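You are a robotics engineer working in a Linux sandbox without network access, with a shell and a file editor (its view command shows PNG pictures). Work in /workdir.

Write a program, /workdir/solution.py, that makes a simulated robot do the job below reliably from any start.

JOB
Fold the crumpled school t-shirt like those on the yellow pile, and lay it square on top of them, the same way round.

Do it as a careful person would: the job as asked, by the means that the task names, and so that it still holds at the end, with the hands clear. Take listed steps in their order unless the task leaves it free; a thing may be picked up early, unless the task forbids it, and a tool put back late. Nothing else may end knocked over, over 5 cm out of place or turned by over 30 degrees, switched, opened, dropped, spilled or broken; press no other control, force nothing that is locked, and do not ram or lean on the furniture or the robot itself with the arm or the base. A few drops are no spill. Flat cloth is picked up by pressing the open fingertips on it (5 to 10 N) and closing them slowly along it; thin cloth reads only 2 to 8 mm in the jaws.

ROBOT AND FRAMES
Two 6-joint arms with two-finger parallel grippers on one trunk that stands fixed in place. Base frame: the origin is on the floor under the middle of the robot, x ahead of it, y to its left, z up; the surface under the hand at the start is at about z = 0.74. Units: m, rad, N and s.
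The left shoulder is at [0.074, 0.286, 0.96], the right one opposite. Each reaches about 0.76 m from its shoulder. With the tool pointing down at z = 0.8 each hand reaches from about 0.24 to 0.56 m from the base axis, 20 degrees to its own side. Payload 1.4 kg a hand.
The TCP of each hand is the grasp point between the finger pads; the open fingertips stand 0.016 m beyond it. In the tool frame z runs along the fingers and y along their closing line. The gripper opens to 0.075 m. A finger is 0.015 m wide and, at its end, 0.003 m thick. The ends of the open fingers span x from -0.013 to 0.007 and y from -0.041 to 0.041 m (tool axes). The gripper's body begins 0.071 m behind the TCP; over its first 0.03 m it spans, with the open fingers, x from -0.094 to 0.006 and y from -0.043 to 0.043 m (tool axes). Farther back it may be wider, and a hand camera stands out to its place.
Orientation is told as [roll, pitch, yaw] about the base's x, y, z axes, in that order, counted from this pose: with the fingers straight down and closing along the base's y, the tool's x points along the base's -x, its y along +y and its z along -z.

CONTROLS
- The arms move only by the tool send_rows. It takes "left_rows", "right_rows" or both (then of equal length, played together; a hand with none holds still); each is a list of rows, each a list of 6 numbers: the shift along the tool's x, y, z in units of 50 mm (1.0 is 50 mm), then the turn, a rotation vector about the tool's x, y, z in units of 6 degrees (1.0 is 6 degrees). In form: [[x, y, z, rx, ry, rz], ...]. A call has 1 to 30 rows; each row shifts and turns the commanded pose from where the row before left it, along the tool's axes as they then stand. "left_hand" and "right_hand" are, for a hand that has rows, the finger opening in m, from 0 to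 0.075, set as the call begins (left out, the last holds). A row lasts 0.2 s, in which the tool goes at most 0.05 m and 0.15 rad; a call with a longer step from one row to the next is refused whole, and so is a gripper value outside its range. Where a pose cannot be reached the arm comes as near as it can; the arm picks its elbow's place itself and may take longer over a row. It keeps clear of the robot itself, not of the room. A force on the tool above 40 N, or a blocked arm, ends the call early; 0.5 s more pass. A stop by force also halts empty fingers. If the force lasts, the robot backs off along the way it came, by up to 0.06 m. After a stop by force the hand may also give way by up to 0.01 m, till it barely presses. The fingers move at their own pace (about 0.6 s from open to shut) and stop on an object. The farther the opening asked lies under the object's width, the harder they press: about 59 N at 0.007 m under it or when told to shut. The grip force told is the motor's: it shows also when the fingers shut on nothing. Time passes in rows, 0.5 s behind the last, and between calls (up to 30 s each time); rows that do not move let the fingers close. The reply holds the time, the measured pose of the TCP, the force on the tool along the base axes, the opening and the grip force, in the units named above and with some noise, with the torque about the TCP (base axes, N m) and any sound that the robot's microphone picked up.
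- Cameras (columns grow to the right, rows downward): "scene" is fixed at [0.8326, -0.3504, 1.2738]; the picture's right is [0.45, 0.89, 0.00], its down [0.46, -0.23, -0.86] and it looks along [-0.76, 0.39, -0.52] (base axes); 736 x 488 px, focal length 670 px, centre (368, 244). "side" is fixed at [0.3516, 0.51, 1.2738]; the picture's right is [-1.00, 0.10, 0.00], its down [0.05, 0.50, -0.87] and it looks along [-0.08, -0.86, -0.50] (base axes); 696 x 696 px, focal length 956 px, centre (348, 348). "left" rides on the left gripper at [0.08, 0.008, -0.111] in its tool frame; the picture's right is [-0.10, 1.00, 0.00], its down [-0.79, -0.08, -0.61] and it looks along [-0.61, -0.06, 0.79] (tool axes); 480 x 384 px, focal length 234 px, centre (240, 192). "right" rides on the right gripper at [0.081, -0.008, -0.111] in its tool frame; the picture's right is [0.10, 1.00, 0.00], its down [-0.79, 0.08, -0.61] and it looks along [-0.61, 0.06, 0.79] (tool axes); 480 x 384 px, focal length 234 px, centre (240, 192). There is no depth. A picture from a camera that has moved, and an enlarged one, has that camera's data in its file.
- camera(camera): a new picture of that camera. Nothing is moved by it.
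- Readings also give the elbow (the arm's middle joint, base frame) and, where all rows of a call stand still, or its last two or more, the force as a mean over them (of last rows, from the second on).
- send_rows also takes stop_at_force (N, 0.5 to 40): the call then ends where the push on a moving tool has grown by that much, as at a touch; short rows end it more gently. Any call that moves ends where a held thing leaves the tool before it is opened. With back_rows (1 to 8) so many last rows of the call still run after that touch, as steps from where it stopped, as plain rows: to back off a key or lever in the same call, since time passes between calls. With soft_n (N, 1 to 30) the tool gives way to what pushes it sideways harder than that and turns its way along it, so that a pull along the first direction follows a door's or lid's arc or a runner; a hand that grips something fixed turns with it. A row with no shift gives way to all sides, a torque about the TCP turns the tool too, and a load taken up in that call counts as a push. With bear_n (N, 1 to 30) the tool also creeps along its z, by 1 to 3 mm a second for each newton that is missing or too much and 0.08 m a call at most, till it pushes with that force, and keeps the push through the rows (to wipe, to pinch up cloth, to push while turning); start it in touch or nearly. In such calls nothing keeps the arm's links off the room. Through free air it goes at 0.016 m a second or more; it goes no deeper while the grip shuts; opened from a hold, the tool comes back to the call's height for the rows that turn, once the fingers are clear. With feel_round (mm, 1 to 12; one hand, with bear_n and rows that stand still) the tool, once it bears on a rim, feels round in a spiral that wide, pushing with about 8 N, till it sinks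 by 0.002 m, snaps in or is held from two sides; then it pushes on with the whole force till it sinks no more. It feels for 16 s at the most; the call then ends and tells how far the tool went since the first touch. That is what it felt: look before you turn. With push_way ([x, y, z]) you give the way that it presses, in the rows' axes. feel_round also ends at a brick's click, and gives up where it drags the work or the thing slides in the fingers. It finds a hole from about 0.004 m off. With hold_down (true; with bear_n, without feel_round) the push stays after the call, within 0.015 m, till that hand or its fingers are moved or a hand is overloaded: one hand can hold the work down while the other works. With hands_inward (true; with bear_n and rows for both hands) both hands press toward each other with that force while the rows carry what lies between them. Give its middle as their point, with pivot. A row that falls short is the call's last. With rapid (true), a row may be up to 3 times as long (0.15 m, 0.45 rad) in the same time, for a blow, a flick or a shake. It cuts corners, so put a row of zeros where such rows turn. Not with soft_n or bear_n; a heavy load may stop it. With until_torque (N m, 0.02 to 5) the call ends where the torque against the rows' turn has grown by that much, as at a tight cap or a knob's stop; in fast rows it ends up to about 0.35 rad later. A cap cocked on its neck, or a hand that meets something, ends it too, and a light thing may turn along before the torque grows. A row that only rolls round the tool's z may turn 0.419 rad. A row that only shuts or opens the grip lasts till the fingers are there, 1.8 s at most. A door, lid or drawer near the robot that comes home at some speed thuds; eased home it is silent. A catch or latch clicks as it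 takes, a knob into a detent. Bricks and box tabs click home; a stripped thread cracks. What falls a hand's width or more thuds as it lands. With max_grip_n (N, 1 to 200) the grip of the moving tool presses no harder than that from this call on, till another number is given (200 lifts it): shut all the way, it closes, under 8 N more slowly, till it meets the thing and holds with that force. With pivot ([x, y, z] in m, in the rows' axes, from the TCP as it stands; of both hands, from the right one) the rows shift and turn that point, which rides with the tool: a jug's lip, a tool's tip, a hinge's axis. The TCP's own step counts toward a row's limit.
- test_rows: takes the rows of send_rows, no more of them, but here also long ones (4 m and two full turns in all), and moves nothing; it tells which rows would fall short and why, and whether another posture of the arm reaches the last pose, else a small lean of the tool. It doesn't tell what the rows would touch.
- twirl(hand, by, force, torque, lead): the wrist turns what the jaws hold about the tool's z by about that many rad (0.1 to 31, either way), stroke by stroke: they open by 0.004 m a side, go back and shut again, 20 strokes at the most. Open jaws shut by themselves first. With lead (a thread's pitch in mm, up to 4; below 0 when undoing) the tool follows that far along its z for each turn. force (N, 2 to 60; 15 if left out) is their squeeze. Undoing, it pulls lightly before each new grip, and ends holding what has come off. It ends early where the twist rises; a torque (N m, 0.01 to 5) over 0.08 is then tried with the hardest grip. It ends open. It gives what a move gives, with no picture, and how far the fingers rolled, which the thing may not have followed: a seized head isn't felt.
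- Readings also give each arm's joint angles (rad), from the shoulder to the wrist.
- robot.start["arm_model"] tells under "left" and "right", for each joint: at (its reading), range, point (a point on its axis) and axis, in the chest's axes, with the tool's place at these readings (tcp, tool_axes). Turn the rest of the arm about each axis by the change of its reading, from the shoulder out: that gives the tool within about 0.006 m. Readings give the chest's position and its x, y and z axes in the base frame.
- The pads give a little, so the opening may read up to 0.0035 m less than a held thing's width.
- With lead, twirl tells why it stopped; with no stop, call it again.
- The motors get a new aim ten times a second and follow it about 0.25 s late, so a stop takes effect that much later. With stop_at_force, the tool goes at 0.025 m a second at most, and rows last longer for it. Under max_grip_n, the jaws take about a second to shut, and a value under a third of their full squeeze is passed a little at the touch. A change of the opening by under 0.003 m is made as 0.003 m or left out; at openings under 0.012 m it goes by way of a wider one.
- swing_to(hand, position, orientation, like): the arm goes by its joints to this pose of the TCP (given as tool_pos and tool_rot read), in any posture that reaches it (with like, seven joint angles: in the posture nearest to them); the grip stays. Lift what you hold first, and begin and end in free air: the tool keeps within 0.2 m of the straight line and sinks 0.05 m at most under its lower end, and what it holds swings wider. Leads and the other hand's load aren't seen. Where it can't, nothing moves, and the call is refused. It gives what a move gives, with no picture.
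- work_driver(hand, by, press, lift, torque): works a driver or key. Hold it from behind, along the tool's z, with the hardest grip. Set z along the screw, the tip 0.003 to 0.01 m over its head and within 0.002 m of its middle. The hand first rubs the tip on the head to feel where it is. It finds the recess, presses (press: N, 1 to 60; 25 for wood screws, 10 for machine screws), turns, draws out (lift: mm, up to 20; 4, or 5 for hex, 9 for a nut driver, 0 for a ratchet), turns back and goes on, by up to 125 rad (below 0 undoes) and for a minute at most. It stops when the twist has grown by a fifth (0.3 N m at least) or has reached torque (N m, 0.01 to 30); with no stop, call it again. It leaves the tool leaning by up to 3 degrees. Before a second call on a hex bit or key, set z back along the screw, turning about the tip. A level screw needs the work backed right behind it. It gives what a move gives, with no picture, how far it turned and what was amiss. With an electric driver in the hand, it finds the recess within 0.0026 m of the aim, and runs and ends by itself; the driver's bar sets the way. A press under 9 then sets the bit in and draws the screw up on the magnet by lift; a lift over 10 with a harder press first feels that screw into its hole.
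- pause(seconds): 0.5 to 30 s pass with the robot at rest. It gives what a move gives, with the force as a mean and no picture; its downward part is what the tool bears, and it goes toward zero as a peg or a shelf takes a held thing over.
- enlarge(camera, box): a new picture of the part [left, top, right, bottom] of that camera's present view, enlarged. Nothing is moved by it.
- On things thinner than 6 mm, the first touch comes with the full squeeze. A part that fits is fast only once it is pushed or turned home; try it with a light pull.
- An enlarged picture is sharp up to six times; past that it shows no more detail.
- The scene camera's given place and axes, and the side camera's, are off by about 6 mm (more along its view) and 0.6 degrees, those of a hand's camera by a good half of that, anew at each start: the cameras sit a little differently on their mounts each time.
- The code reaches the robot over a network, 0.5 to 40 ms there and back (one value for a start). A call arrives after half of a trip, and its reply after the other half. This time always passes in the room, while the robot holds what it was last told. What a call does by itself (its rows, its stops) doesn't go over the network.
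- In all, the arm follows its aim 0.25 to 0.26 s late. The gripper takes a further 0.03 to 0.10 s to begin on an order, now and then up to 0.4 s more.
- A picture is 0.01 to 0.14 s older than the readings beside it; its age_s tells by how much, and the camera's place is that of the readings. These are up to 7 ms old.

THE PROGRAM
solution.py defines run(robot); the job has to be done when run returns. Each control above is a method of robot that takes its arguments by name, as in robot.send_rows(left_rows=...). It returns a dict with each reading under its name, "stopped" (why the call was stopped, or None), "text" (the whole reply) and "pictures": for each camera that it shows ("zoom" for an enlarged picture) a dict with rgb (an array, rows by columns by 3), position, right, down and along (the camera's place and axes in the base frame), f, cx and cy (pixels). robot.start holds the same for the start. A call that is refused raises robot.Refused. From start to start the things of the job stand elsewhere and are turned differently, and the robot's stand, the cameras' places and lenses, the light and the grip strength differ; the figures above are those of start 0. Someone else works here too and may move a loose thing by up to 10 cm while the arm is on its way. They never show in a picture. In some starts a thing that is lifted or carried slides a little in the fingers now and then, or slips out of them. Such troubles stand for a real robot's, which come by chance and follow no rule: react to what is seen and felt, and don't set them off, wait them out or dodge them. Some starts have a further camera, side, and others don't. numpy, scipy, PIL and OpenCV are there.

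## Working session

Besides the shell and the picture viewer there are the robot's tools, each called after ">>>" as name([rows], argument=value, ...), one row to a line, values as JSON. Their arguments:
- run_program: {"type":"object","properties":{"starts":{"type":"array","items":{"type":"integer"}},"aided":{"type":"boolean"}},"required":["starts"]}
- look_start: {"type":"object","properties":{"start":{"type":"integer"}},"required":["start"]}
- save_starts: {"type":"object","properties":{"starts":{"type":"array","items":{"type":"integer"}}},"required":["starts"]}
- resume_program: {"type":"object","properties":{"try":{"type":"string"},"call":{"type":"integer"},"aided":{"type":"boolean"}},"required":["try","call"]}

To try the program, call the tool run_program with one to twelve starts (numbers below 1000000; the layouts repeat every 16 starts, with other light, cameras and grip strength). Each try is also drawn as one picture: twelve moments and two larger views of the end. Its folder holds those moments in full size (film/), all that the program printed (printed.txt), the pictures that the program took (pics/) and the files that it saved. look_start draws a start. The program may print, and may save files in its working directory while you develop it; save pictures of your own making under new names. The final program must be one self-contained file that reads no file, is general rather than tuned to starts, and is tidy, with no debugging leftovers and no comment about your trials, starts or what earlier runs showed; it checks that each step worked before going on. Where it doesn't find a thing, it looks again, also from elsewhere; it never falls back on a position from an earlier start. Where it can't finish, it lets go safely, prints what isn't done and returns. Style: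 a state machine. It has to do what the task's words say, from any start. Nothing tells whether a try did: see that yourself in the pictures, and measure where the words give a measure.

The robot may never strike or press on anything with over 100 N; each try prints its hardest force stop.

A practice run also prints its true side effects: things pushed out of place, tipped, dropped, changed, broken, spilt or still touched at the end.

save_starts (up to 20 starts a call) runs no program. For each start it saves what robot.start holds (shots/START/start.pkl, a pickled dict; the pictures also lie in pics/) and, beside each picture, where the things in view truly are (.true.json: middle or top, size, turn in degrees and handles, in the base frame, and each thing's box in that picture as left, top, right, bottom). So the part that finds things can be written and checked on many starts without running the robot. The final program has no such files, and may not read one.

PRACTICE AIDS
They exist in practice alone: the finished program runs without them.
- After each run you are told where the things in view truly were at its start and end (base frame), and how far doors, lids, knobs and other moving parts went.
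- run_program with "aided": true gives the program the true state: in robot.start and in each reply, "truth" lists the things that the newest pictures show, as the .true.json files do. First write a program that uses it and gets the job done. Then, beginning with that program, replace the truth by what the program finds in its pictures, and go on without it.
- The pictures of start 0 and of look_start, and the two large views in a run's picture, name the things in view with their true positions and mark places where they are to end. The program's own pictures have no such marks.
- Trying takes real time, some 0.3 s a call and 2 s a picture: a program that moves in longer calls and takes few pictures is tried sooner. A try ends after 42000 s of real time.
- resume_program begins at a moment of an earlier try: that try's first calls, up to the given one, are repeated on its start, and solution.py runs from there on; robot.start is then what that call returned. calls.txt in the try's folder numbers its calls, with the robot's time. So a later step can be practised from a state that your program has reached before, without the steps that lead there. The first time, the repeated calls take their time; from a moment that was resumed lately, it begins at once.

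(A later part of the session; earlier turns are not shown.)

View /tmp/v.png

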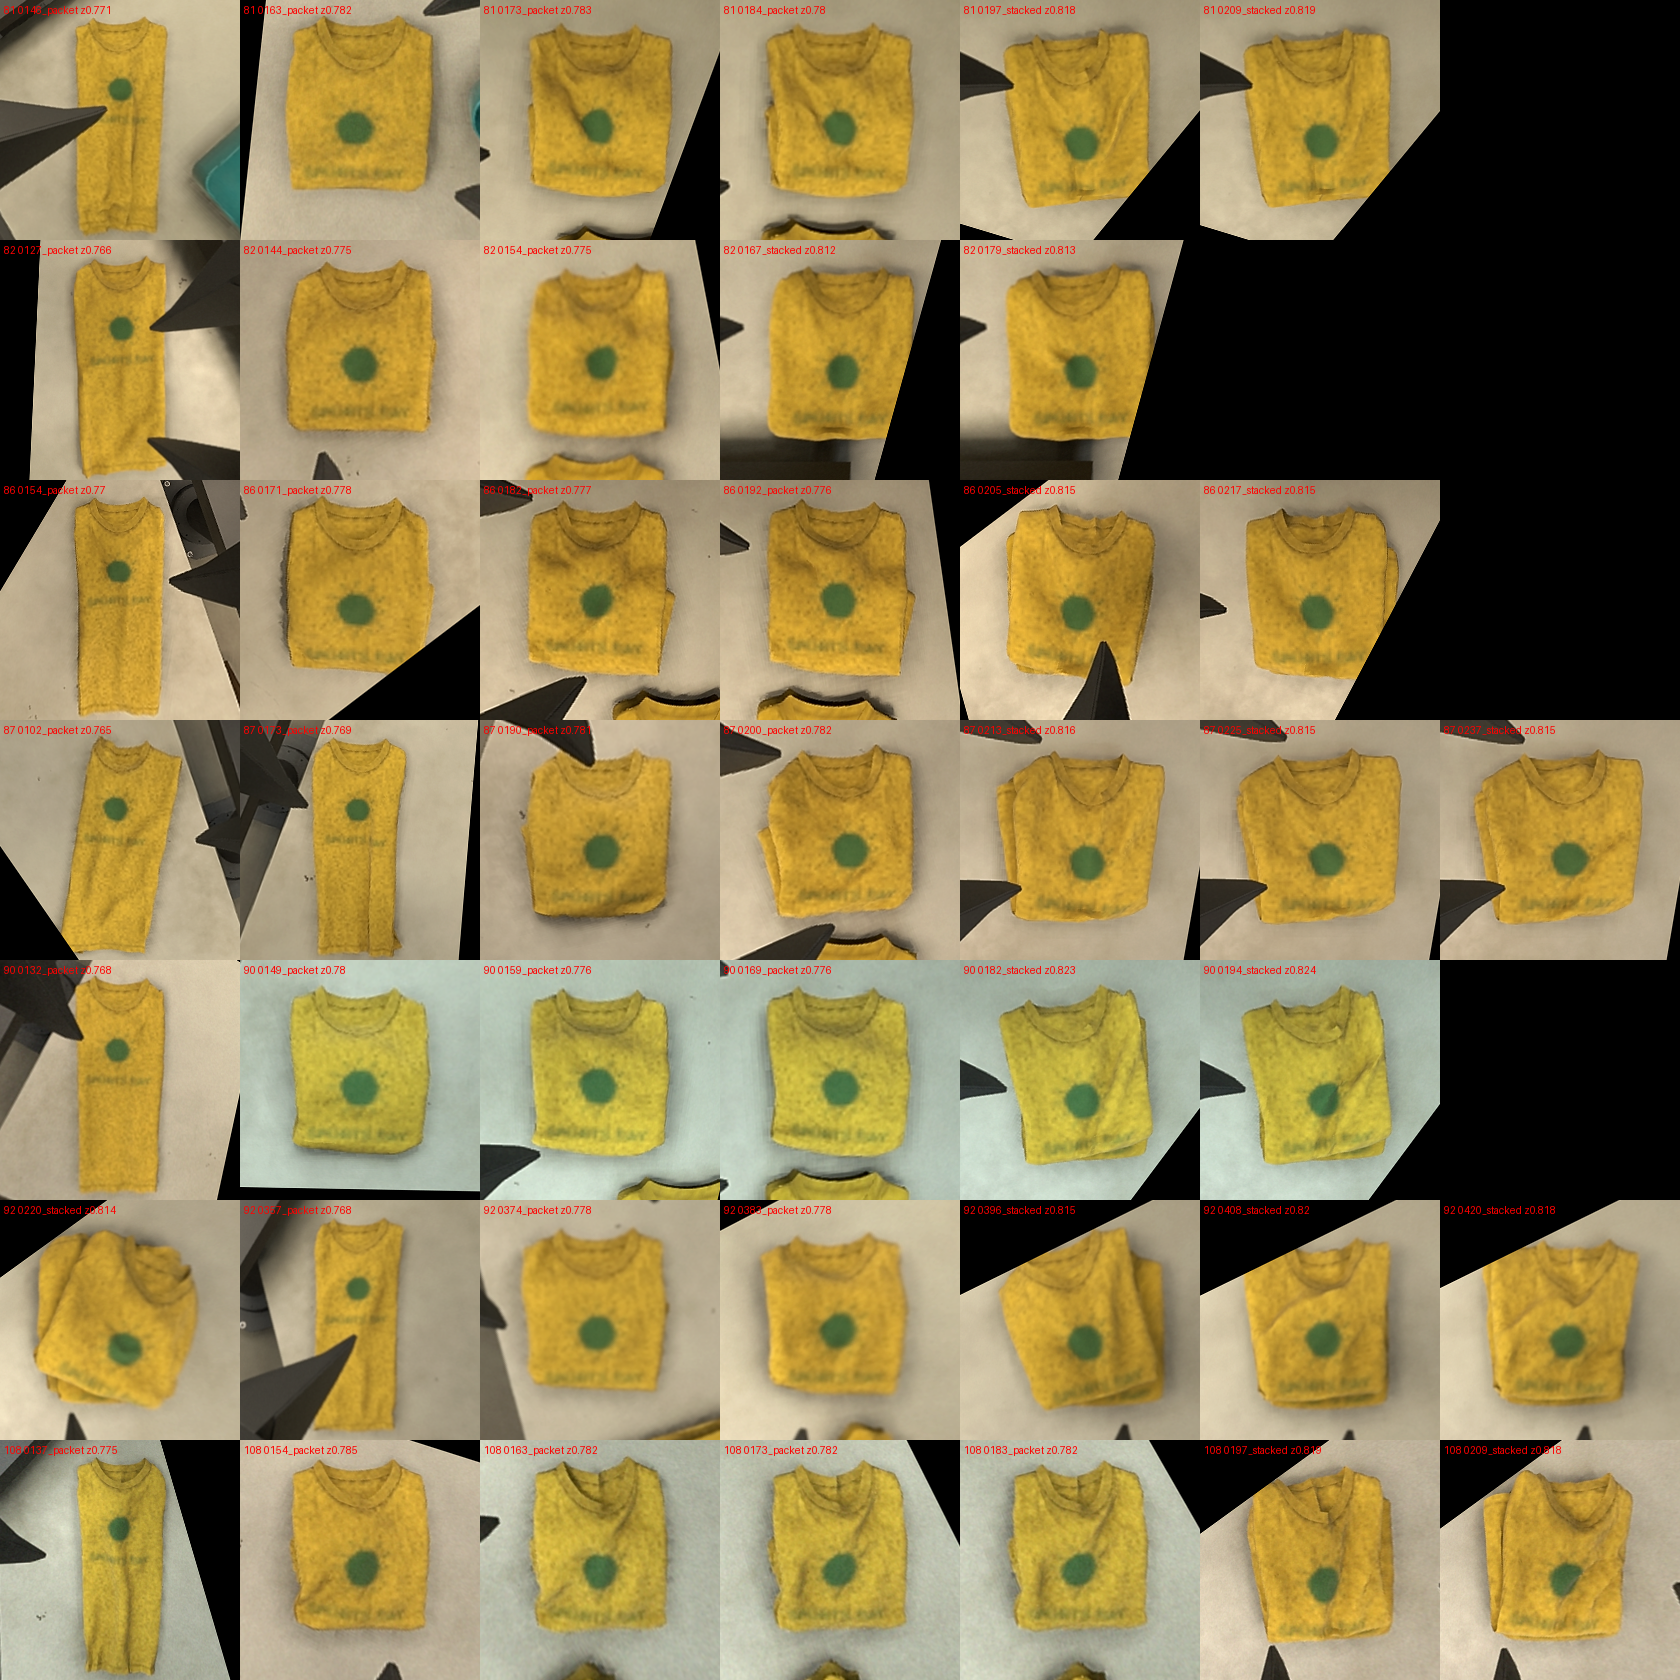

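```bash
cd /workdir && for s in 80 86 90 108 92; do echo == $s; awk '/STATE stack/{p=1} p' runs/036_start$s/log.txt | grep -E "\] shove|on pile|\] stack " | cut -c1-230 | head -9; done; awk '/STATE square_up/{p=1} p' runs/036_start80/log.txt | sed -n 8,22p | cut -c1-200; grep -E "SETBACK" -B7 runs/036_start85/log.txt | cut -c1-260
```

```text
== 80
[133 249s 2084] stack right [-1.458  0.     0.   ] [ 0.521 -0.465] [ 0.247 -0.468]
[146 269s 2293] on pile [ 0.326 -0.484  0.796] pile [ 0.352 -0.465] 0.0 shift [-0.004  0.026] 0.21 0.05 missed 0.089
[146 269s 2294] shove right 4 4 [-0.524  0.     0.   ] [-0.234  0.     0.   ] hold [0.046 0.038] [ 0.396 -0.414  0.781] 0.29 [-0.005  0.034]
[158 286s 2456] on pile [ 0.332 -0.468  0.796] pile [ 0.352 -0.465] 0.0 shift [-0.007  0.012] 0.245 0.041 missed 0.089
[158 286s 2456] shove right 4 4 [-0.524  0.     0.   ] [-0.199  0.     0.   ] hold [0.036 0.042] [ 0.383 -0.411  0.781] 0.33 [-0.011  0.019]
[170 302s 2609] on pile [ 0.329 -0.462  0.797] pile [ 0.352 -0.465] 0.0 shift [-0.003  0.008] 0.158 0.025 missed 0.096
[170 302s 2610] shove right 4 4 [-0.349  0.     0.   ] [-0.112  0.     0.   ] hold [0.041 0.042] [ 0.388 -0.411  0.781] 0.24 [-0.006  0.015]
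[182 319s 2762] on pile [ 0.33  -0.456  0.799] pile [ 0.352 -0.465] 0.0 shift [-0.004  0.003] 0.123 0.018 missed 0.116
== 86
[192 361s 3321] stack right [-1.491  0.021 -0.261] [ 0.556 -0.519] [ 0.299 -0.517]
[205 381s 3440] on pile [ 0.378 -0.522  0.804] pile [ 0.401 -0.515] 0.0 shift [0.003 0.013] 0.14 0.028 missed 0.074
[205 381s 3441] shove right 4 4 [-0.698  0.     0.   ] [-0.478  0.     0.   ] hold [0.05  0.014] [ 0.454 -0.487  0.782] 0.22 [0.004 0.021]
[217 397s 3535] on pile [ 0.386 -0.51   0.8  ] pile [ 0.401 -0.515] 0.0 shift [-0.004 -0.001] -0.018 0.006 missed 0.096
== 90
[169 332s 3150] stack right [-1.309  0.203 -0.759] [ 0.55  -0.716] [ 0.303 -0.715]
[182 352s 3281] on pile [ 0.375 -0.707  0.802] pile [ 0.401 -0.713] 0.0 shift [ 0.    -0.006] -0.105 0.018 missed 0.078
[182 352s 3282] shove right 4 4 [-0.698  0.374 -0.314] [-0.883  0.31  -0.378] hold [ 0.05 -0.02] [ 0.453 -0.742  0.784] -0.19 [ 0.001 -0.013]
[194 368s 3376] on pile [ 0.377 -0.712  0.802] pile [ 0.401 -0.713] 0.0 shift [-0.002 -0.003] -0.087 0.013 missed 0.07
== 108
[183 296s 2490] stack right [0.122 0.78  0.096] [ 0.693 -0.069] [ 0.615 -0.326]
[197 318s 2790] on pile [ 0.649 -0.258  0.804] pile [ 0.683 -0.256] 0.0 shift [-0.005 -0.016] -0.157 0.034 missed 0.099
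[197 318s 2791] shove right 4 4 [0.349 0.787 0.287] [0.112 0.833 0.093] hold [ 0.042 -0.042] [ 0.748 -0.266  0.777] -0.24 [-0.007 -0.024]
[209 334s 2903] on pile [ 0.668 -0.264  0.802] pile [ 0.681 -0.255] 0.0 shift [-0.007  0.007] -0.018 0.012 missed 0.109
== 92
[159 277s 2435] stack right [0.184 0.772 0.144] [ 0.686 -0.078] [ 0.617 -0.323]
[172 298s 2666] on pile [ 0.659 -0.268  0.799] pile [ 0.681 -0.257] 0.0 shift [-0.009 -0.007] -0.192 0.033 missed 0.143
[172 298s 2666] shove right 4 4 [0.349 0.787 0.287] [0.077 0.766 0.059] hold [ 0.028 -0.042] [ 0.732 -0.276  0.779] -0.27 [-0.015 -0.012]
[184 313s 2824] on pile [ 0.663 -0.27   0.798] pile [ 0.681 -0.257] 0.0 shift [-0.009 -0.005] -0.175 0.03 missed 0.118
[184 313s 2825] shove right 4 4 [-0.     0.768  0.   ] [-0.255  0.743 -0.194] hold [ 0.012 -0.042] [ 0.719 -0.287  0.779] -0.25 [-0.017 -0.008]
[196 329s 2926] on pile [ 0.663 -0.284  0.797] pile [ 0.688 -0.25 ] 0.0 shift [ 0.014 -0.003] -0.21 0.037 missed 0.148
[196 329s 2926] shove right 4 4 [0.349 0.59  0.215] [0.059 0.697 0.041] hold [0.045 0.036] [ 0.705 -0.186  0.779] -0.29 [ 0.022 -0.005]
[208 346s 3042] on pile [ 0.673 -0.266  0.795] pile [ 0.681 -0.257] 0.0 shift [-0.016  0.002] -0.105 0.027 missed 0.182
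[208 346s 3043] shove right 4 4 [-0.     0.698  0.   ] [-0.185  0.549 -0.103] hold [-0.034 -0.039] [ 0.677 -0.313  0.779] -0.19 [-0.024  0.003]
   147 272.8s dt3.7 real3 l n8 tip[0.295 0.358 0.981] lag[ 0.  0. -0.] F[0.5, -0.3, 1.2] w0.0749 | r n8 tip[ 0.407 -0.464  0.851] lag[ 2. -1. -0.] F[-4.2, 1.6, 0.6] w0.0749 ['rapid', 'right_hand'] 
   148 274.0s dt1.2 real20 r n3 tip[ 0.404 -0.462  0.789] lag[-1.  1.  4.] F[2.4, -1.6, 12.5] w0.0749 [] 
   149 274.9s dt0.9 real38 r n2 tip[ 0.404 -0.462  0.79 ] lag[-1.  0.  5.] F[0.8, 0.1, 6.7] w0.0749 ['bear_n'] 
   150 276.1s dt1.2 real38 r n3 tip[ 0.395 -0.419  0.788] lag[-1. -4.  1.] F[2.9, -2.4, 0.9] w0.0749 ['bear_n'] 
   151 276.8s dt0.7 real27 r n1 tip[ 0.395 -0.416  0.787] lag[-1. -5. -0.] F[0.7, -2.6, 2.2] w0.0749 ['bear_n'] 
   152 278.1s dt1.3 real28 r n3 tip[ 0.395 -0.412  0.89 ] lag[-2. -2. -1.] F[-2.1, 1.2, -0.5] w0.0749 [] 
[152 278s 2447] STATE square_up
   153 281.7s dt3.6 real3 r n13 tip[ 0.357 -0.299  1.138] lag[2. 0. 2.] F[0.9, 0.2, 0.4] w0.0749 ['rapid', 'right_hand'] 
   155 284.0s dt2.3 real2 r n7 tip[ 0.367 -0.426  1.175] lag[ 0. -1.  2.] F[1.3, -0.6, -0.7] w0.0749 ['rapid', 'right_hand'] 
   157 285.8s dt1.8 real1 r n5 tip[ 0.456 -0.416  1.067] lag[ 2. -2. -3.] F[-2.5, 0.6, -2.1] w0.0749 ['rapid', 'right_hand'] 
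[158 286s 2456] on pile [ 0.332 -0.468  0.796] pile [ 0.352 -0.465] 0.0 shift [-0.007  0.012] 0.245 0.041 missed 0.089
[158 286s 2456] stacked truth [[0.451, -0.441, 0.787], [0.409, -0.522, 0.791], [0.408, -0.513, 0.791], [0.39, -0.517, 0.803]] [0.473, -0.493, 0.778] 0.29 0.821 {0.77: [0.353, -0.464, -90.0], 0.75: [0.
[158 286s 2456] shove right 4 4 [-0.524  0.     0.   ] [-0.199  0.     0.   ] hold [0.036 0.042] [ 0.383 -0.411  0.781] 0.33 [-0.011  0.019]
   159 289.6s dt3.8 real3 l n9 tip[0.296 0.357 0.981] lag[ 1. -1.  0.] F[-1.6, -1.1, -1.3] w0.0749 | r n9 tip[ 0.401 -0.442  0.852] lag[-1.  3.  1.] F[1.1, -0.4, 1.2] w0.0749 ['rapid', 'right_hand'] 
   160 290.8s dt1.2 real15 r n3 tip[ 0.402 -0.444  0.789] lag[-0.  1.  4.] F[-1.3, 0.3, 6.6] w0.0749 [] 
[162 292s 2712] STATE stage
[162 292s 2714] shove right 13 13 [-1.222  0.287 -0.787] [-1.453  0.098 -0.832] hold [-0.065 -0.033] [ 0.593 -0.687  0.74 ] -0.23 [-0.007  0.011]
   163 297.6s dt5.4 real17 l n8 tip[0.293 0.361 0.981] lag[-1. -0. -1.] F[-1.8, -1.1, -0.2] w0.075 | r n8 tip[ 0.625 -0.723  0.839] lag[ 13. -10.  30.] F[-5.4, 3.9, 12.7] w0.0747 ['rapid', 'right_hand'] 
   164 299.1s dt1.5 real42 r n4 tip[ 0.618 -0.723  0.761] lag[  7. -10.  18.] F[-5.9, 4.3, 7.3] w0.0749 [] 
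   165 300.1s dt1.0 real17 r n2 tip[ 0.616 -0.72   0.751] lag[ 5. -8.  7.] F[-2.5, 1.5, 4.2] w0.0749 ['bear_n'] 
   166 301.0s dt0.9 real15 r n2 tip[ 0.618 -0.724  0.75 ] lag[  7. -12.   6.] F[-7.4, 4.5, 5.8] w0.0749 ['bear_n'] 
   167 302.7s dt1.7 real27 r n4 tip[ 0.618 -0.727  0.756] lag[ 20. -37.  15.] F[-24.3, 13.1, -3.3] w0.0749 ['bear_n'] [('stopped', 'stopped in row 4 (right hand): the force on the tool passed its limit at 42 N (the readings are from after the stop); the comman
[167 303s 2831] SETBACK stage a move was stopped: stopped in row 4 (right hand): the force on the tool passed its limit at 42 N (the readings are from after the stop); the commanded pose is now the measured one
--
   199 345.2s dt2.4 real1 r n6 tip[ 0.516 -0.631  1.086] lag[-0. -1. -1.] F[2.4, -3.2, 1.9] w0.0749 ['rapid', 'right_hand'] [('stops so far', '1, the hardest at 42 N')]
[200 345s 2965] STATE take_stock
[200 345s 2965] packet [ 0.688 -0.676] [0.976 0.219] [0.215 0.197 0.997 0.009] [-0.023  0.002] 0.7548389313263956
[200 345s 2965] packet truth [[0.652, -0.625, 0.741], [0.666, -0.717, 0.741], [0.733, -0.631, 0.749], [0.725, -0.693, 0.745]] [0.786, -0.652, 0.742] 0.28 0.782 {0.77: [0.405, -0.665, -89.0], 0.75: [0.415, -0.66, -91.0]}
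[200 345s 2965] STATE stage
[200 345s 2967] shove right 13 13 [-1.047  0.419 -0.726] [-1.325  0.187 -0.745] hold [-0.065 -0.022] [ 0.597 -0.677  0.74 ] -0.28 [-0.021  0.022]
   201 350.8s dt5.6 real15 l n7 tip[0.295 0.362 0.981] lag[ 1.  1. -0.] F[0.1, -1.2, 0.1] w0.075 | r n7 tip[ 0.636 -0.716  0.816] lag[ 6. -3.  6.] F[-8.1, 6.3, -0.4] w0.0749 ['rapid', 'right_hand'] [('stopped', 'stopped in row 7 (right hand): the arm was block
[201 351s 2982] SETBACK stage a move was stopped: stopped in row 7 (right hand): the arm was blocked; the commanded pose is now the measured one
```

```bash
cd /workdir && sed -n 1,215p dev/src/10_arm.py
```

```text
import collections
import copy
import itertools
import re
import time

import cv2
import numpy as np
from scipy import ndimage, optimize
from scipy.spatial import distance
from scipy.spatial.transform import Rotation, Slerp

# ---------------------------------------------------------------- the arms

TABLE = 0.74
SIDE = {'left': 1.0, 'right': -1.0}
OTHER = {'left': 'right', 'right': 'left'}
UP = np.array([0.0, 0.0, 1.0])
DOWN = np.diag([-1.0, 1.0, -1.0])
UPPER, FORE, FORE_BEND, WRIST, HAND, HAND_OFFSET = 0.264, 0.2522, 0.240, 0.0739, 0.1665, 0.0436
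LIMITS = np.array([[-2.0, -1.536, 0.0, -1.536, -1.536, -2.059], [2.0, 2.059, 2.75, 1.536, 1.536, 2.059]])
FINGERTIP = np.array([-0.003, 0.0, 0.016])
HAND_CAMERA = np.array([0.08, 0.0, -0.111])
SHELF = np.array([[-0.15, -0.445, 0.79], [0.172, 0.445, 0.872]])
OPEN = 0.075
# Spheres round the arm: link (the tool, the wrist, the forearm, the upper arm), centre in its axes, radius.
JAW_BALLS = [(-0.02, 0.014, 0.02, 0.008), (0.005, 0.041, 0.01, 0.007), (-0.008, 0.067, -0.053, 0.007),
             (-0.087, 0.06, -0.06, 0.007), (-0.045, 0.022, -0.075, 0.028)]
LINK_BALLS = [(0, -0.099, -0.08, 0.007), (0, -0.046, -0.143, 0.031), (0, -0.047, -0.172, 0.033),
              (0, 0.005, -0.122, 0.013), (0, 0.033, -0.119, 0.013), (0, 0.061, -0.117, 0.013),
              (0, 0.087, -0.117, 0.018), (1, -0.068, 0.081, 0.035), (1, -0.067, 0.049, 0.032),
              (1, -0.005, 0.015, 0.047), (2, -0.007, 0.252, 0.048), (2, 0, 0.206, 0.038), (2, -0.01, 0.155, 0.033),
              (2, -0.012, 0.11, 0.03), (2, -0.045, 0.036, 0.077), (2, -0.019, 0, 0.065), (3, 0.011, 0.22, 0.044),
              (3, 0.015, 0.155, 0.033), (3, 0, 0.105, 0.041), (3, 0, 0.04, 0.048), (3, -0.008, -0.022, 0.062)]
BALLS = np.array([(0, x, side * y, z, radius) for x, y, z, radius in JAW_BALLS for side in (1, -1)]
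                 + [(link, x, 0, z, radius) for link, x, z, radius in LINK_BALLS])
FINGERS, GRIPPER, WHOLE_HAND, UPPER_ARM = slice(4), slice(17), slice(20), slice(26, None)
CLEARANCE = 0.008
# Spread of the arm's errors: six joint zeros, the wrist's give under the gripper's weight, the camera's mount.
ERROR_SPREAD = np.r_[np.radians([0.5, 0.25, 0.25, 2.7, 1.5, 2.1, 0.45]), [0.003] * 3, np.radians([0.28] * 3)]
MID_REACH = np.array([0.45, 0.3, 0.9])


def unit(v):
    v = np.asarray(v, float)
    return v / np.maximum(np.linalg.norm(v, axis=-1, keepdims=True), 1e-9)


def dot(a, b):
    return (a * b).sum(-1)


def heading(angle):
    return np.stack([np.cos(angle), np.sin(angle)], -1)


def bearing(v):
    return np.arctan2(v[..., 1], v[..., 0])


def across(v):
    return np.stack([-v[..., 1], v[..., 0]], -1)


def wrap(angle, period=2 * np.pi):
    return (angle + period / 2) % period - period / 2


def at(xy, z):
    xy = np.asarray(xy, float)[..., :2]
    return np.concatenate([xy, np.broadcast_to(np.asarray(z, float), xy.shape[:-1])[..., None]], -1)


def resampled(wanted, known, rows):
    """Rows that belong to known marks, interpolated at the wanted ones."""
    return np.stack([np.interp(wanted, known, column) for column in rows.T], -1)


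def turn(vector):
    vector = np.asarray(vector, float)
    return Rotation.from_rotvec(vector.reshape(-1, 3)).as_matrix().reshape(vector.shape + (3,))


def shoulder_axis(hand):
    return np.array([0.06, 0.3 * SIDE[hand], 0.96])


def nearer_hand(xy):
    return min(SIDE, key=lambda hand: np.linalg.norm(xy[:2] - shoulder_axis(hand)[:2]))


def posed(yaw, lean=(0.0, 0.0)):
    """Fingers down and turned by yaw, then swung by the length of lean towards its direction."""
    yaw = np.asarray(yaw, float)
    return turn(at(-across(np.asarray(lean, float)), 0.0)) @ turn(yaw[..., None] * UP) @ DOWN


def forward(hand, q):
    """Tool place and axes for joint angles, with the joints' places and axes."""
    out, side = at(heading(q[..., 0]), 0.0), at(across(heading(q[..., 0])), 0.0)

    def link(angle):
        return np.sin(angle)[..., None] * out + np.cos(angle)[..., None] * UP

    pitch = q[..., 1:4].sum(-1)
    base = shoulder_axis(hand) + 0 * out
    shoulder = base + 0.02 * out
    elbow = shoulder + UPPER * link(q[..., 1])
    wrist = elbow + FORE * link(q[..., 1] + q[..., 2] - FORE_BEND)
    centre = wrist + WRIST * link(pitch)
    hinge = link(pitch + np.pi / 2)
    z = np.cos(q[..., 4:5]) * link(pitch) + np.sin(q[..., 4:5]) * side
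    x = np.cos(q[..., 5:6]) * hinge + np.sin(q[..., 5:6]) * np.cross(z, hinge)
    places = np.stack([base, shoulder, elbow, wrist, centre, centre], -2)
    axes = np.stack([UP + 0 * out, side, side, side, hinge, z], -2)
    return centre + HAND * z + HAND_OFFSET * x, np.stack([x, np.cross(z, x), z], -1), places, axes


def inverse(hand, p, R):
    """Joint angles for a tool pose, and how far they stay inside the arm's range."""
    x, z = R[..., 0], R[..., 2]
    w = p - HAND * z - HAND_OFFSET * x - shoulder_axis(hand)
    swing = bearing(w)
    out, side = at(heading(swing), 0.0), at(across(heading(swing)), 0.0)
    pitch = wrap(np.arctan2(dot(z, out), z[..., 2]) - 2.2) + 2.2
    r = np.hypot(w[..., 0], w[..., 1]) - 0.02 - WRIST * np.sin(pitch)
    h = w[..., 2] - WRIST * np.cos(pitch)
    span = np.hypot(r, h)
    bend = np.arccos(np.clip((span ** 2 - UPPER ** 2 - FORE ** 2) / (2 * UPPER * FORE), -1, 1))
    shoulder = np.arctan2(r, h) - np.arctan2(FORE * np.sin(bend), UPPER + FORE * np.cos(bend))
    hinge = np.cos(pitch)[..., None] * out - np.sin(pitch)[..., None] * UP
    q = np.stack([swing, shoulder, bend + FORE_BEND, pitch - shoulder - bend - FORE_BEND,
                  np.arcsin(np.clip(dot(z, side), -1, 1)), np.arctan2(dot(np.cross(hinge, x), z), dot(hinge, x))], -1)
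    inside = np.minimum(q - LIMITS[0], LIMITS[1] - q).min(-1)
    return q, np.minimum(inside, 10 * (UPPER + FORE - span))


def balls(hand, q):
    """Centres of the spheres that enclose the arm."""
    p, R, places, axes = forward(hand, q)
    parts, side = [p[..., None, :] + BALLS[GRIPPER, 1:4] @ np.swapaxes(R, -1, -2)], axes[..., 1:2, :]
    for link in (1, 2, 3):
        start, own = places[..., 4 - link, None, :], BALLS[BALLS[:, 0] == link]
        way = unit(places[..., 5 - link, None, :] - start)
        parts.append(start + own[:, 1:2] * np.cross(side, way) + own[:, 3:4] * way)
    return np.concatenate(parts, -2)


def gap_between(one, two, these=slice(None), those=slice(None)):
    """The least distance between these spheres of one arm and those of another."""
    one, two = one[..., these, :].astype(np.float32), two[..., those, :].astype(np.float32)
    squares = dot(one, one)[..., None] + dot(two, two)[..., None, :] - 2 * one @ np.swapaxes(two, -1, -2)
    return ((np.sqrt(np.abs(squares)) - BALLS[those, 4].astype(np.float32)).min(-1) - BALLS[these, 4]).min(-1)


def own_gap(hand, q, relief):
    """Least distance of the hand from the shelf, the mast, its own upper arm, and what a map of heights holds."""
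    centres = balls(hand, q)
    near, size = centres[..., WHOLE_HAND, :], BALLS[WHOLE_HAND, 4]
    shelf = np.linalg.norm(np.maximum(np.maximum(SHELF[0] - near, near - SHELF[1]), 0), axis=-1) - size
    mast = np.linalg.norm(centres[..., :2] - [-0.03, 0.0], axis=-1) - BALLS[:, 4] - 0.03
    ground = near[..., 2] - size - ROOM.sample(relief, near, 0) - 0.004
    ground[..., FINGERS] += 0.06
    arm = gap_between(centres, centres, GRIPPER, UPPER_ARM)
    return np.minimum(np.minimum(shelf.min(-1), mast.min(-1)), np.minimum(ground.min(-1), arm))


def shelf_distance(xy):
    return np.linalg.norm(np.maximum(np.maximum(SHELF[0, :2] - xy, xy - SHELF[1, :2]), 0), axis=-1)


def strain(hand, tips):
    """How hard fingertip places are for a hand: nothing when they are easy, and steeply rising beyond its reach."""
    radius, height = np.linalg.norm(tips[..., :2] - shoulder_axis(hand)[:2], axis=-1), tips[..., 2] - TABLE
    farthest = np.interp(height, [0, 0.05, 0.1, 0.3, 0.45, 0.6], [0.68, 0.72, 0.75, 0.76, 0.72, 0.62])
    faults = (radius - farthest, np.interp(height, [0.3, 0.5], [0.18, 0.225]) - radius,
              np.interp(height, [0.1, 0.3], [0.065, 0.035]) - shelf_distance(tips[..., :2]))
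    return (radius - np.clip(radius, 0.3, 0.5)) ** 2 + 10 * np.maximum(faults, 0).sum(0)


def crowding(tips):
    """How near each hand's fingertips come to the line of the other arm."""
    total = 0
    for hand in SIDE:
        base = shoulder_axis(hand)[:2]
        arm, other = tips[hand][..., :2] - base, tips[OTHER[hand]][..., :2] - base
        gap = np.linalg.norm(other - arm * np.clip(dot(other, arm) / dot(arm, arm), 0, 1)[..., None], axis=-1)
        total = total + 15 * np.maximum(0.22 - gap, 0) ** 2
    return total


def route_strain(tips):
    """How hard it is for both hands to go through their places together."""
    return (crowding(tips) + sum(strain(hand, places) for hand, places in tips.items())).sum(-1)


def crease_strain(ends, leans=(-0.14, -0.1, -0.05, 0, 0.05, 0.1, 0.14)):
    """How hard it is to pinch the ends of a crease, where the wrists may stand off along it only, by these lengths."""
    total = route_strain(ends)
    for hand, tip in ends.items():
        reach, away = tip[..., :2] - shoulder_axis(hand)[:2], unit(tip - ends[OTHER[hand]])[..., :2]
        costs = [5 * np.maximum(np.linalg.norm(reach + lean * away, axis=-1) - 0.47, 0) + 12 * lean ** 2
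                 for lean in leans]
        total = total + np.min(costs, 0).sum(-1)
    return total


def joint_effects(hand, p, R):
    """How an error of each joint, and the wrist's give, shift and turn the tool."""
    _, _, places, axes = forward(hand, inverse(hand, p, R)[0])
    effects = np.concatenate([np.cross(axes, p[..., None, :] - places), axes], -1)
    lever = places[..., 4, :] + 0.047 * R[..., 2] - places[..., 3, :]
    torque = dot(axes[..., 3, :], np.cross(lever, -11.8 * UP))
    return np.concatenate([effects, effects[..., 3:4, :] * torque[..., None, None]], -2)
```

```bash
cd /workdir && awk '/STATE stage/{p=1} p' runs/036_start85/log.txt | grep -E "\] shove|packet \[|STATE stack|\] stack" | cut -c1-220; sed -n '/^   153 /,/^   158 /p' runs/036_start85/log.txt | cut -c1-220; for s in 80 81 82 83 86 87 88 89 90 92 108; do awk '/STATE stage/{p=1} /STATE stack/{p=0} p' runs/036_start$s/log.txt | grep -E "\] shove" | cut -c1-200 | sed "s/^/$s /"; done
```

```text
[140 251s 2229] shove right 13 13 [1.222 0.    0.   ] [-0.884  0.531 -0.648] hold [-0.003 -0.023] [ 0.656 -0.692  0.74 ] -2.11 [-0.575  0.079]
[152 276s 2551] packet [ 0.649 -0.653] [0.973 0.231] [0.214 0.196 0.998 0.009] [-0.021  0.   ] 0.7585428465129541
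[152 276s 2553] shove right 13 13 [-0.524  0.605 -0.349] [-0.812  0.576 -0.608] hold [0.015 0.042] [ 0.677 -0.627  0.74 ] -0.29 [ 0.007 -0.017]
[162 292s 2712] packet [ 0.668 -0.668] [0.985 0.175] [0.215 0.198 0.995 0.009] [-0.019 -0.002] 0.751543448743197
[162 292s 2714] shove right 13 13 [-1.222  0.287 -0.787] [-1.453  0.098 -0.832] hold [-0.065 -0.033] [ 0.593 -0.687  0.74 ] -0.23 [-0.007  0.011]
[187 326s 2872] packet [ 0.689 -0.682] [0.956 0.294] [0.21  0.196 0.993 0.007] [-0.022  0.004] 0.7646166300368442
[187 326s 2874] shove right 13 13 [-1.047  0.419 -0.726] [-1.402  0.129 -0.757] hold [-0.065 -0.006] [ 0.595 -0.661  0.74 ] -0.36 [-0.02   0.031]
[200 345s 2965] packet [ 0.688 -0.676] [0.976 0.219] [0.215 0.197 0.997 0.009] [-0.023  0.002] 0.7548389313263956
[200 345s 2967] shove right 13 13 [-1.047  0.419 -0.726] [-1.325  0.187 -0.745] hold [-0.065 -0.022] [ 0.597 -0.677  0.74 ] -0.28 [-0.021  0.022]
[221 376s 3014] packet [ 0.688 -0.676] [0.976 0.219] [0.212 0.195 0.991 0.008] [-0.025  0.006] 0.7638013555444412
[221 376s 3014] STATE stack
[221 376s 3014] stack right [-1.35   0.172 -0.766] [ 0.588 -0.699] [ 0.307 -0.67 ]
[234 399s 3153] stacked truth [[0.527, -0.62, 0.785], [0.525, -0.745, 0.784], [0.495, -0.647, 0.796], [0.482, -0.702, 0.793]] [0.533, -0.678, 0.771] 0.28 0.837 {0.77: [0.404, -0.665, -88.0], 0.75: [0.414, -0.66, -91.0]}
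[234 399s 3154] shove right 4 4 [-0.873  0.045 -0.053] [-0.803  0.     0.   ] hold [-0.019  0.028] [ 0.378 -0.637  0.775] 0.07 [-0.026  0.014]
[246 415s 3240] stacked truth [[0.521, -0.615, 0.787], [0.521, -0.739, 0.79], [0.483, -0.636, 0.796], [0.474, -0.691, 0.793]] [0.525, -0.661, 0.778] 0.28 0.836 {0.77: [0.404, -0.665, -88.0], 0.75: [0.414, -0.66, -91.0]}
   153 281.4s dt5.7 real4 l n10 tip[0.293 0.36  0.981] lag[-1. -1. -0.] F[1.2, 0.4, 0.2] w0.075 | r n10 tip[ 0.65  -0.608  0.81 ] lag[-3.  0. -0.] F[-9.4, 4.6, 0.6] w0.0749 ['rapid', 'right_hand'] 
   154 282.5s dt1.1 real15 r n3 tip[ 0.657 -0.613  0.754] lag[ 2. -4. 11.] F[-1.1, 0.4, 6.1] w0.0749 [] 
   155 283.6s dt1.1 real28 r n2 tip[ 0.659 -0.615  0.754] lag[ 5. -6. 11.] F[5.2, -3.1, 5.9] w0.0749 ['bear_n'] 
   156 285.5s dt1.9 real59 r n7 tip[ 0.68  -0.633  0.756] lag[ 2. -6.  8.] F[5.4, -2.0, 4.4] w0.0749 ['bear_n'] 
   157 286.2s dt0.7 real22 r n1 tip[ 0.681 -0.63   0.756] lag[ 6. -8.  8.] F[6.5, -2.4, 4.7] w0.0749 ['bear_n'] 
   158 287.5s dt1.3 real24 r n3 tip[ 0.671 -0.622  0.843] lag[-3. -1. -7.] F[-1.6, 0.6, 1.8] w0.0749 [] 
80 [122 224s 1766] shove right 13 13 [-1.222 -0.143  0.394] [0.77  0.602 0.583] hold [ 0.013 -0.017] [ 0.632 -0.48   0.74 ] 1.99 [0.465 0.363]
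81 [163 316s 3012] shove right 12 13 [1.571 0.    0.768] [-1.023  0.4   -0.656] hold [-0.019 -0.016] [ 0.592 -0.672  0.74 ] -2.59 [-0.442  0.506]
81 [173 341s 3213] shove right 13 13 [-0.524  0.665 -0.384] [-0.61   0.629 -0.44 ] hold [-0.023  0.019] [ 0.585 -0.695  0.74 ] -0.09 [-0.024 -0.047]
82 [144 276s 2366] shove right 13 13 [-1.222 -0.048  0.131] [0.817 0.191 0.204] hold [ 0.014 -0.021] [ 0.576 -0.434  0.74 ] 2.04 [0.437 0.281]
83 [318 624s 4696] shove right 12 13 [-1.222 -0.143  0.394] [-0.068  0.557 -0.038] hold [-0.003 -0.009] [ 0.556 -0.657  0.74 ] 1.15 [ 0.772 -0.254]
83 [328 645s 4817] shove right 13 13 [-0.524  0.484 -0.279] [-0.692  0.537 -0.446] hold [ 0.014 -0.001] [ 0.572 -0.721  0.74 ] -0.17 [-0.008 -0.078]
86 [171 323s 3068] shove right 11 13 [-1.222 -0.072  0.197] [0.745 0.565 0.52 ] hold [ 0.012 -0.015] [ 0.67 -0.41  0.74] 1.97 [0.512 0.399]
86 [182 344s 3235] shove right 13 13 [-0.698  0.374 -0.314] [-0.665  0.44  -0.345] hold [-0.002 -0.   ] [ 0.656 -0.515  0.74 ] 0.03 [ 0.001 -0.124]
87 [190 396s 3539] shove right 13 13 [1.571 0.    0.   ] [-0.397  0.515 -0.216] hold [ 0.01  -0.029] [ 0.667 -0.443  0.74 ] -1.97 [-0.394 -0.131]
88 [114 207s 1506] shove right 13 13 [1.745 0.    0.   ] [-0.237  0.475 -0.115] hold [ 0.015 -0.032] [ 0.676 -0.346  0.74 ] -1.98 [-0.319 -0.152]
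88 [233 444s 3821] shove right 13 13 [1.745 0.    0.   ] [-0.291  0.468 -0.14 ] hold [ 0.015 -0.034] [ 0.674 -0.346  0.74 ] -2.04 [-0.319 -0.146]
88 [243 463s 3942] shove right 13 13 [0.175 0.344 0.061] [0.384 0.194 0.078] hold [-0.048  0.042] [ 0.605 -0.271  0.74 ] 0.21 [-0.012 -0.008]
89 [144 270s 2646] shove left 10 13 [0.698 0.535 0.449] [-1.764 -0.161 -0.822] hold [-0.046 -0.042] [ 0.513 -0.091  0.74 ] -2.46 [-0.171  0.171]
89 [154 291s 3002] shove right 13 13 [0.524 0.242 0.14 ] [0.676 0.109 0.087] hold [-0.014 -0.001] [ 0.547 -0.116  0.74 ] 0.15 [ 0.002 -0.068]
90 [149 296s 2876] shove right 11 13 [1.745 0.    0.   ] [-0.423  0.7   -0.315] hold [-0.004 -0.021] [ 0.649 -0.617  0.74 ] -2.17 [-0.644  0.12 ]
90 [159 315s 3046] shove right 13 13 [-0.698  0.428 -0.359] [-0.676  0.599 -0.481] hold [-0.049  0.036] [ 0.6   -0.682  0.74 ] 0.02 [-0.012 -0.124]
92 [121 207s 1617] shove left 11 13 [ 1.92   0.167 -0.459] [-0.943  0.451 -0.622] hold [-0.065  0.011] [ 0.617 -0.026  0.74 ] -2.86 [0.043 0.26 ]
92 [130 228s 1917] shove left 13 13 [-0.     0.419  0.   ] [-0.447  0.693 -0.332] hold [0.042 0.007] [0.667 0.064 0.74 ] -0.45 [-0.051 -0.046]
92 [139 244s 2106] shove right 13 13 [0.349 0.722 0.263] [0.018 0.628 0.011] hold [-0.065  0.016] [ 0.637 -0.052  0.74 ] -0.33 [-0.003  0.019]
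92 [149 260s 2261] shove right 13 13 [0.349 0.722 0.263] [0.089 0.626 0.056] hold [-0.065  0.009] [ 0.648 -0.052  0.74 ] -0.26 [-0.008  0.008]
92 [374 679s 4979] shove left 13 13 [0.175 0.413 0.073] [-0.412  0.704 -0.308] hold [ 0.015 -0.   ] [0.668 0.038 0.74 ] -0.59 [-0.006 -0.253]
108 [154 248s 1920] shove left 13 13 [0.524 0.121 0.07 ] [-0.306  0.732 -0.232] hold [0.032 0.001] [0.677 0.068 0.74 ] -0.83 [-0.1   -0.138]
108 [163 263s 2103] shove right 13 13 [0.349 0.722 0.263] [0.081 0.626 0.051] hold [-0.065  0.016] [ 0.642 -0.045  0.74 ] -0.27 [-0.013  0.021]
108 [173 280s 2285] shove right 13 13 [0.349 0.722 0.263] [0.108 0.625 0.068] hold [-0.065  0.021] [ 0.635 -0.042  0.74 ] -0.24 [-0.005  0.023]
```

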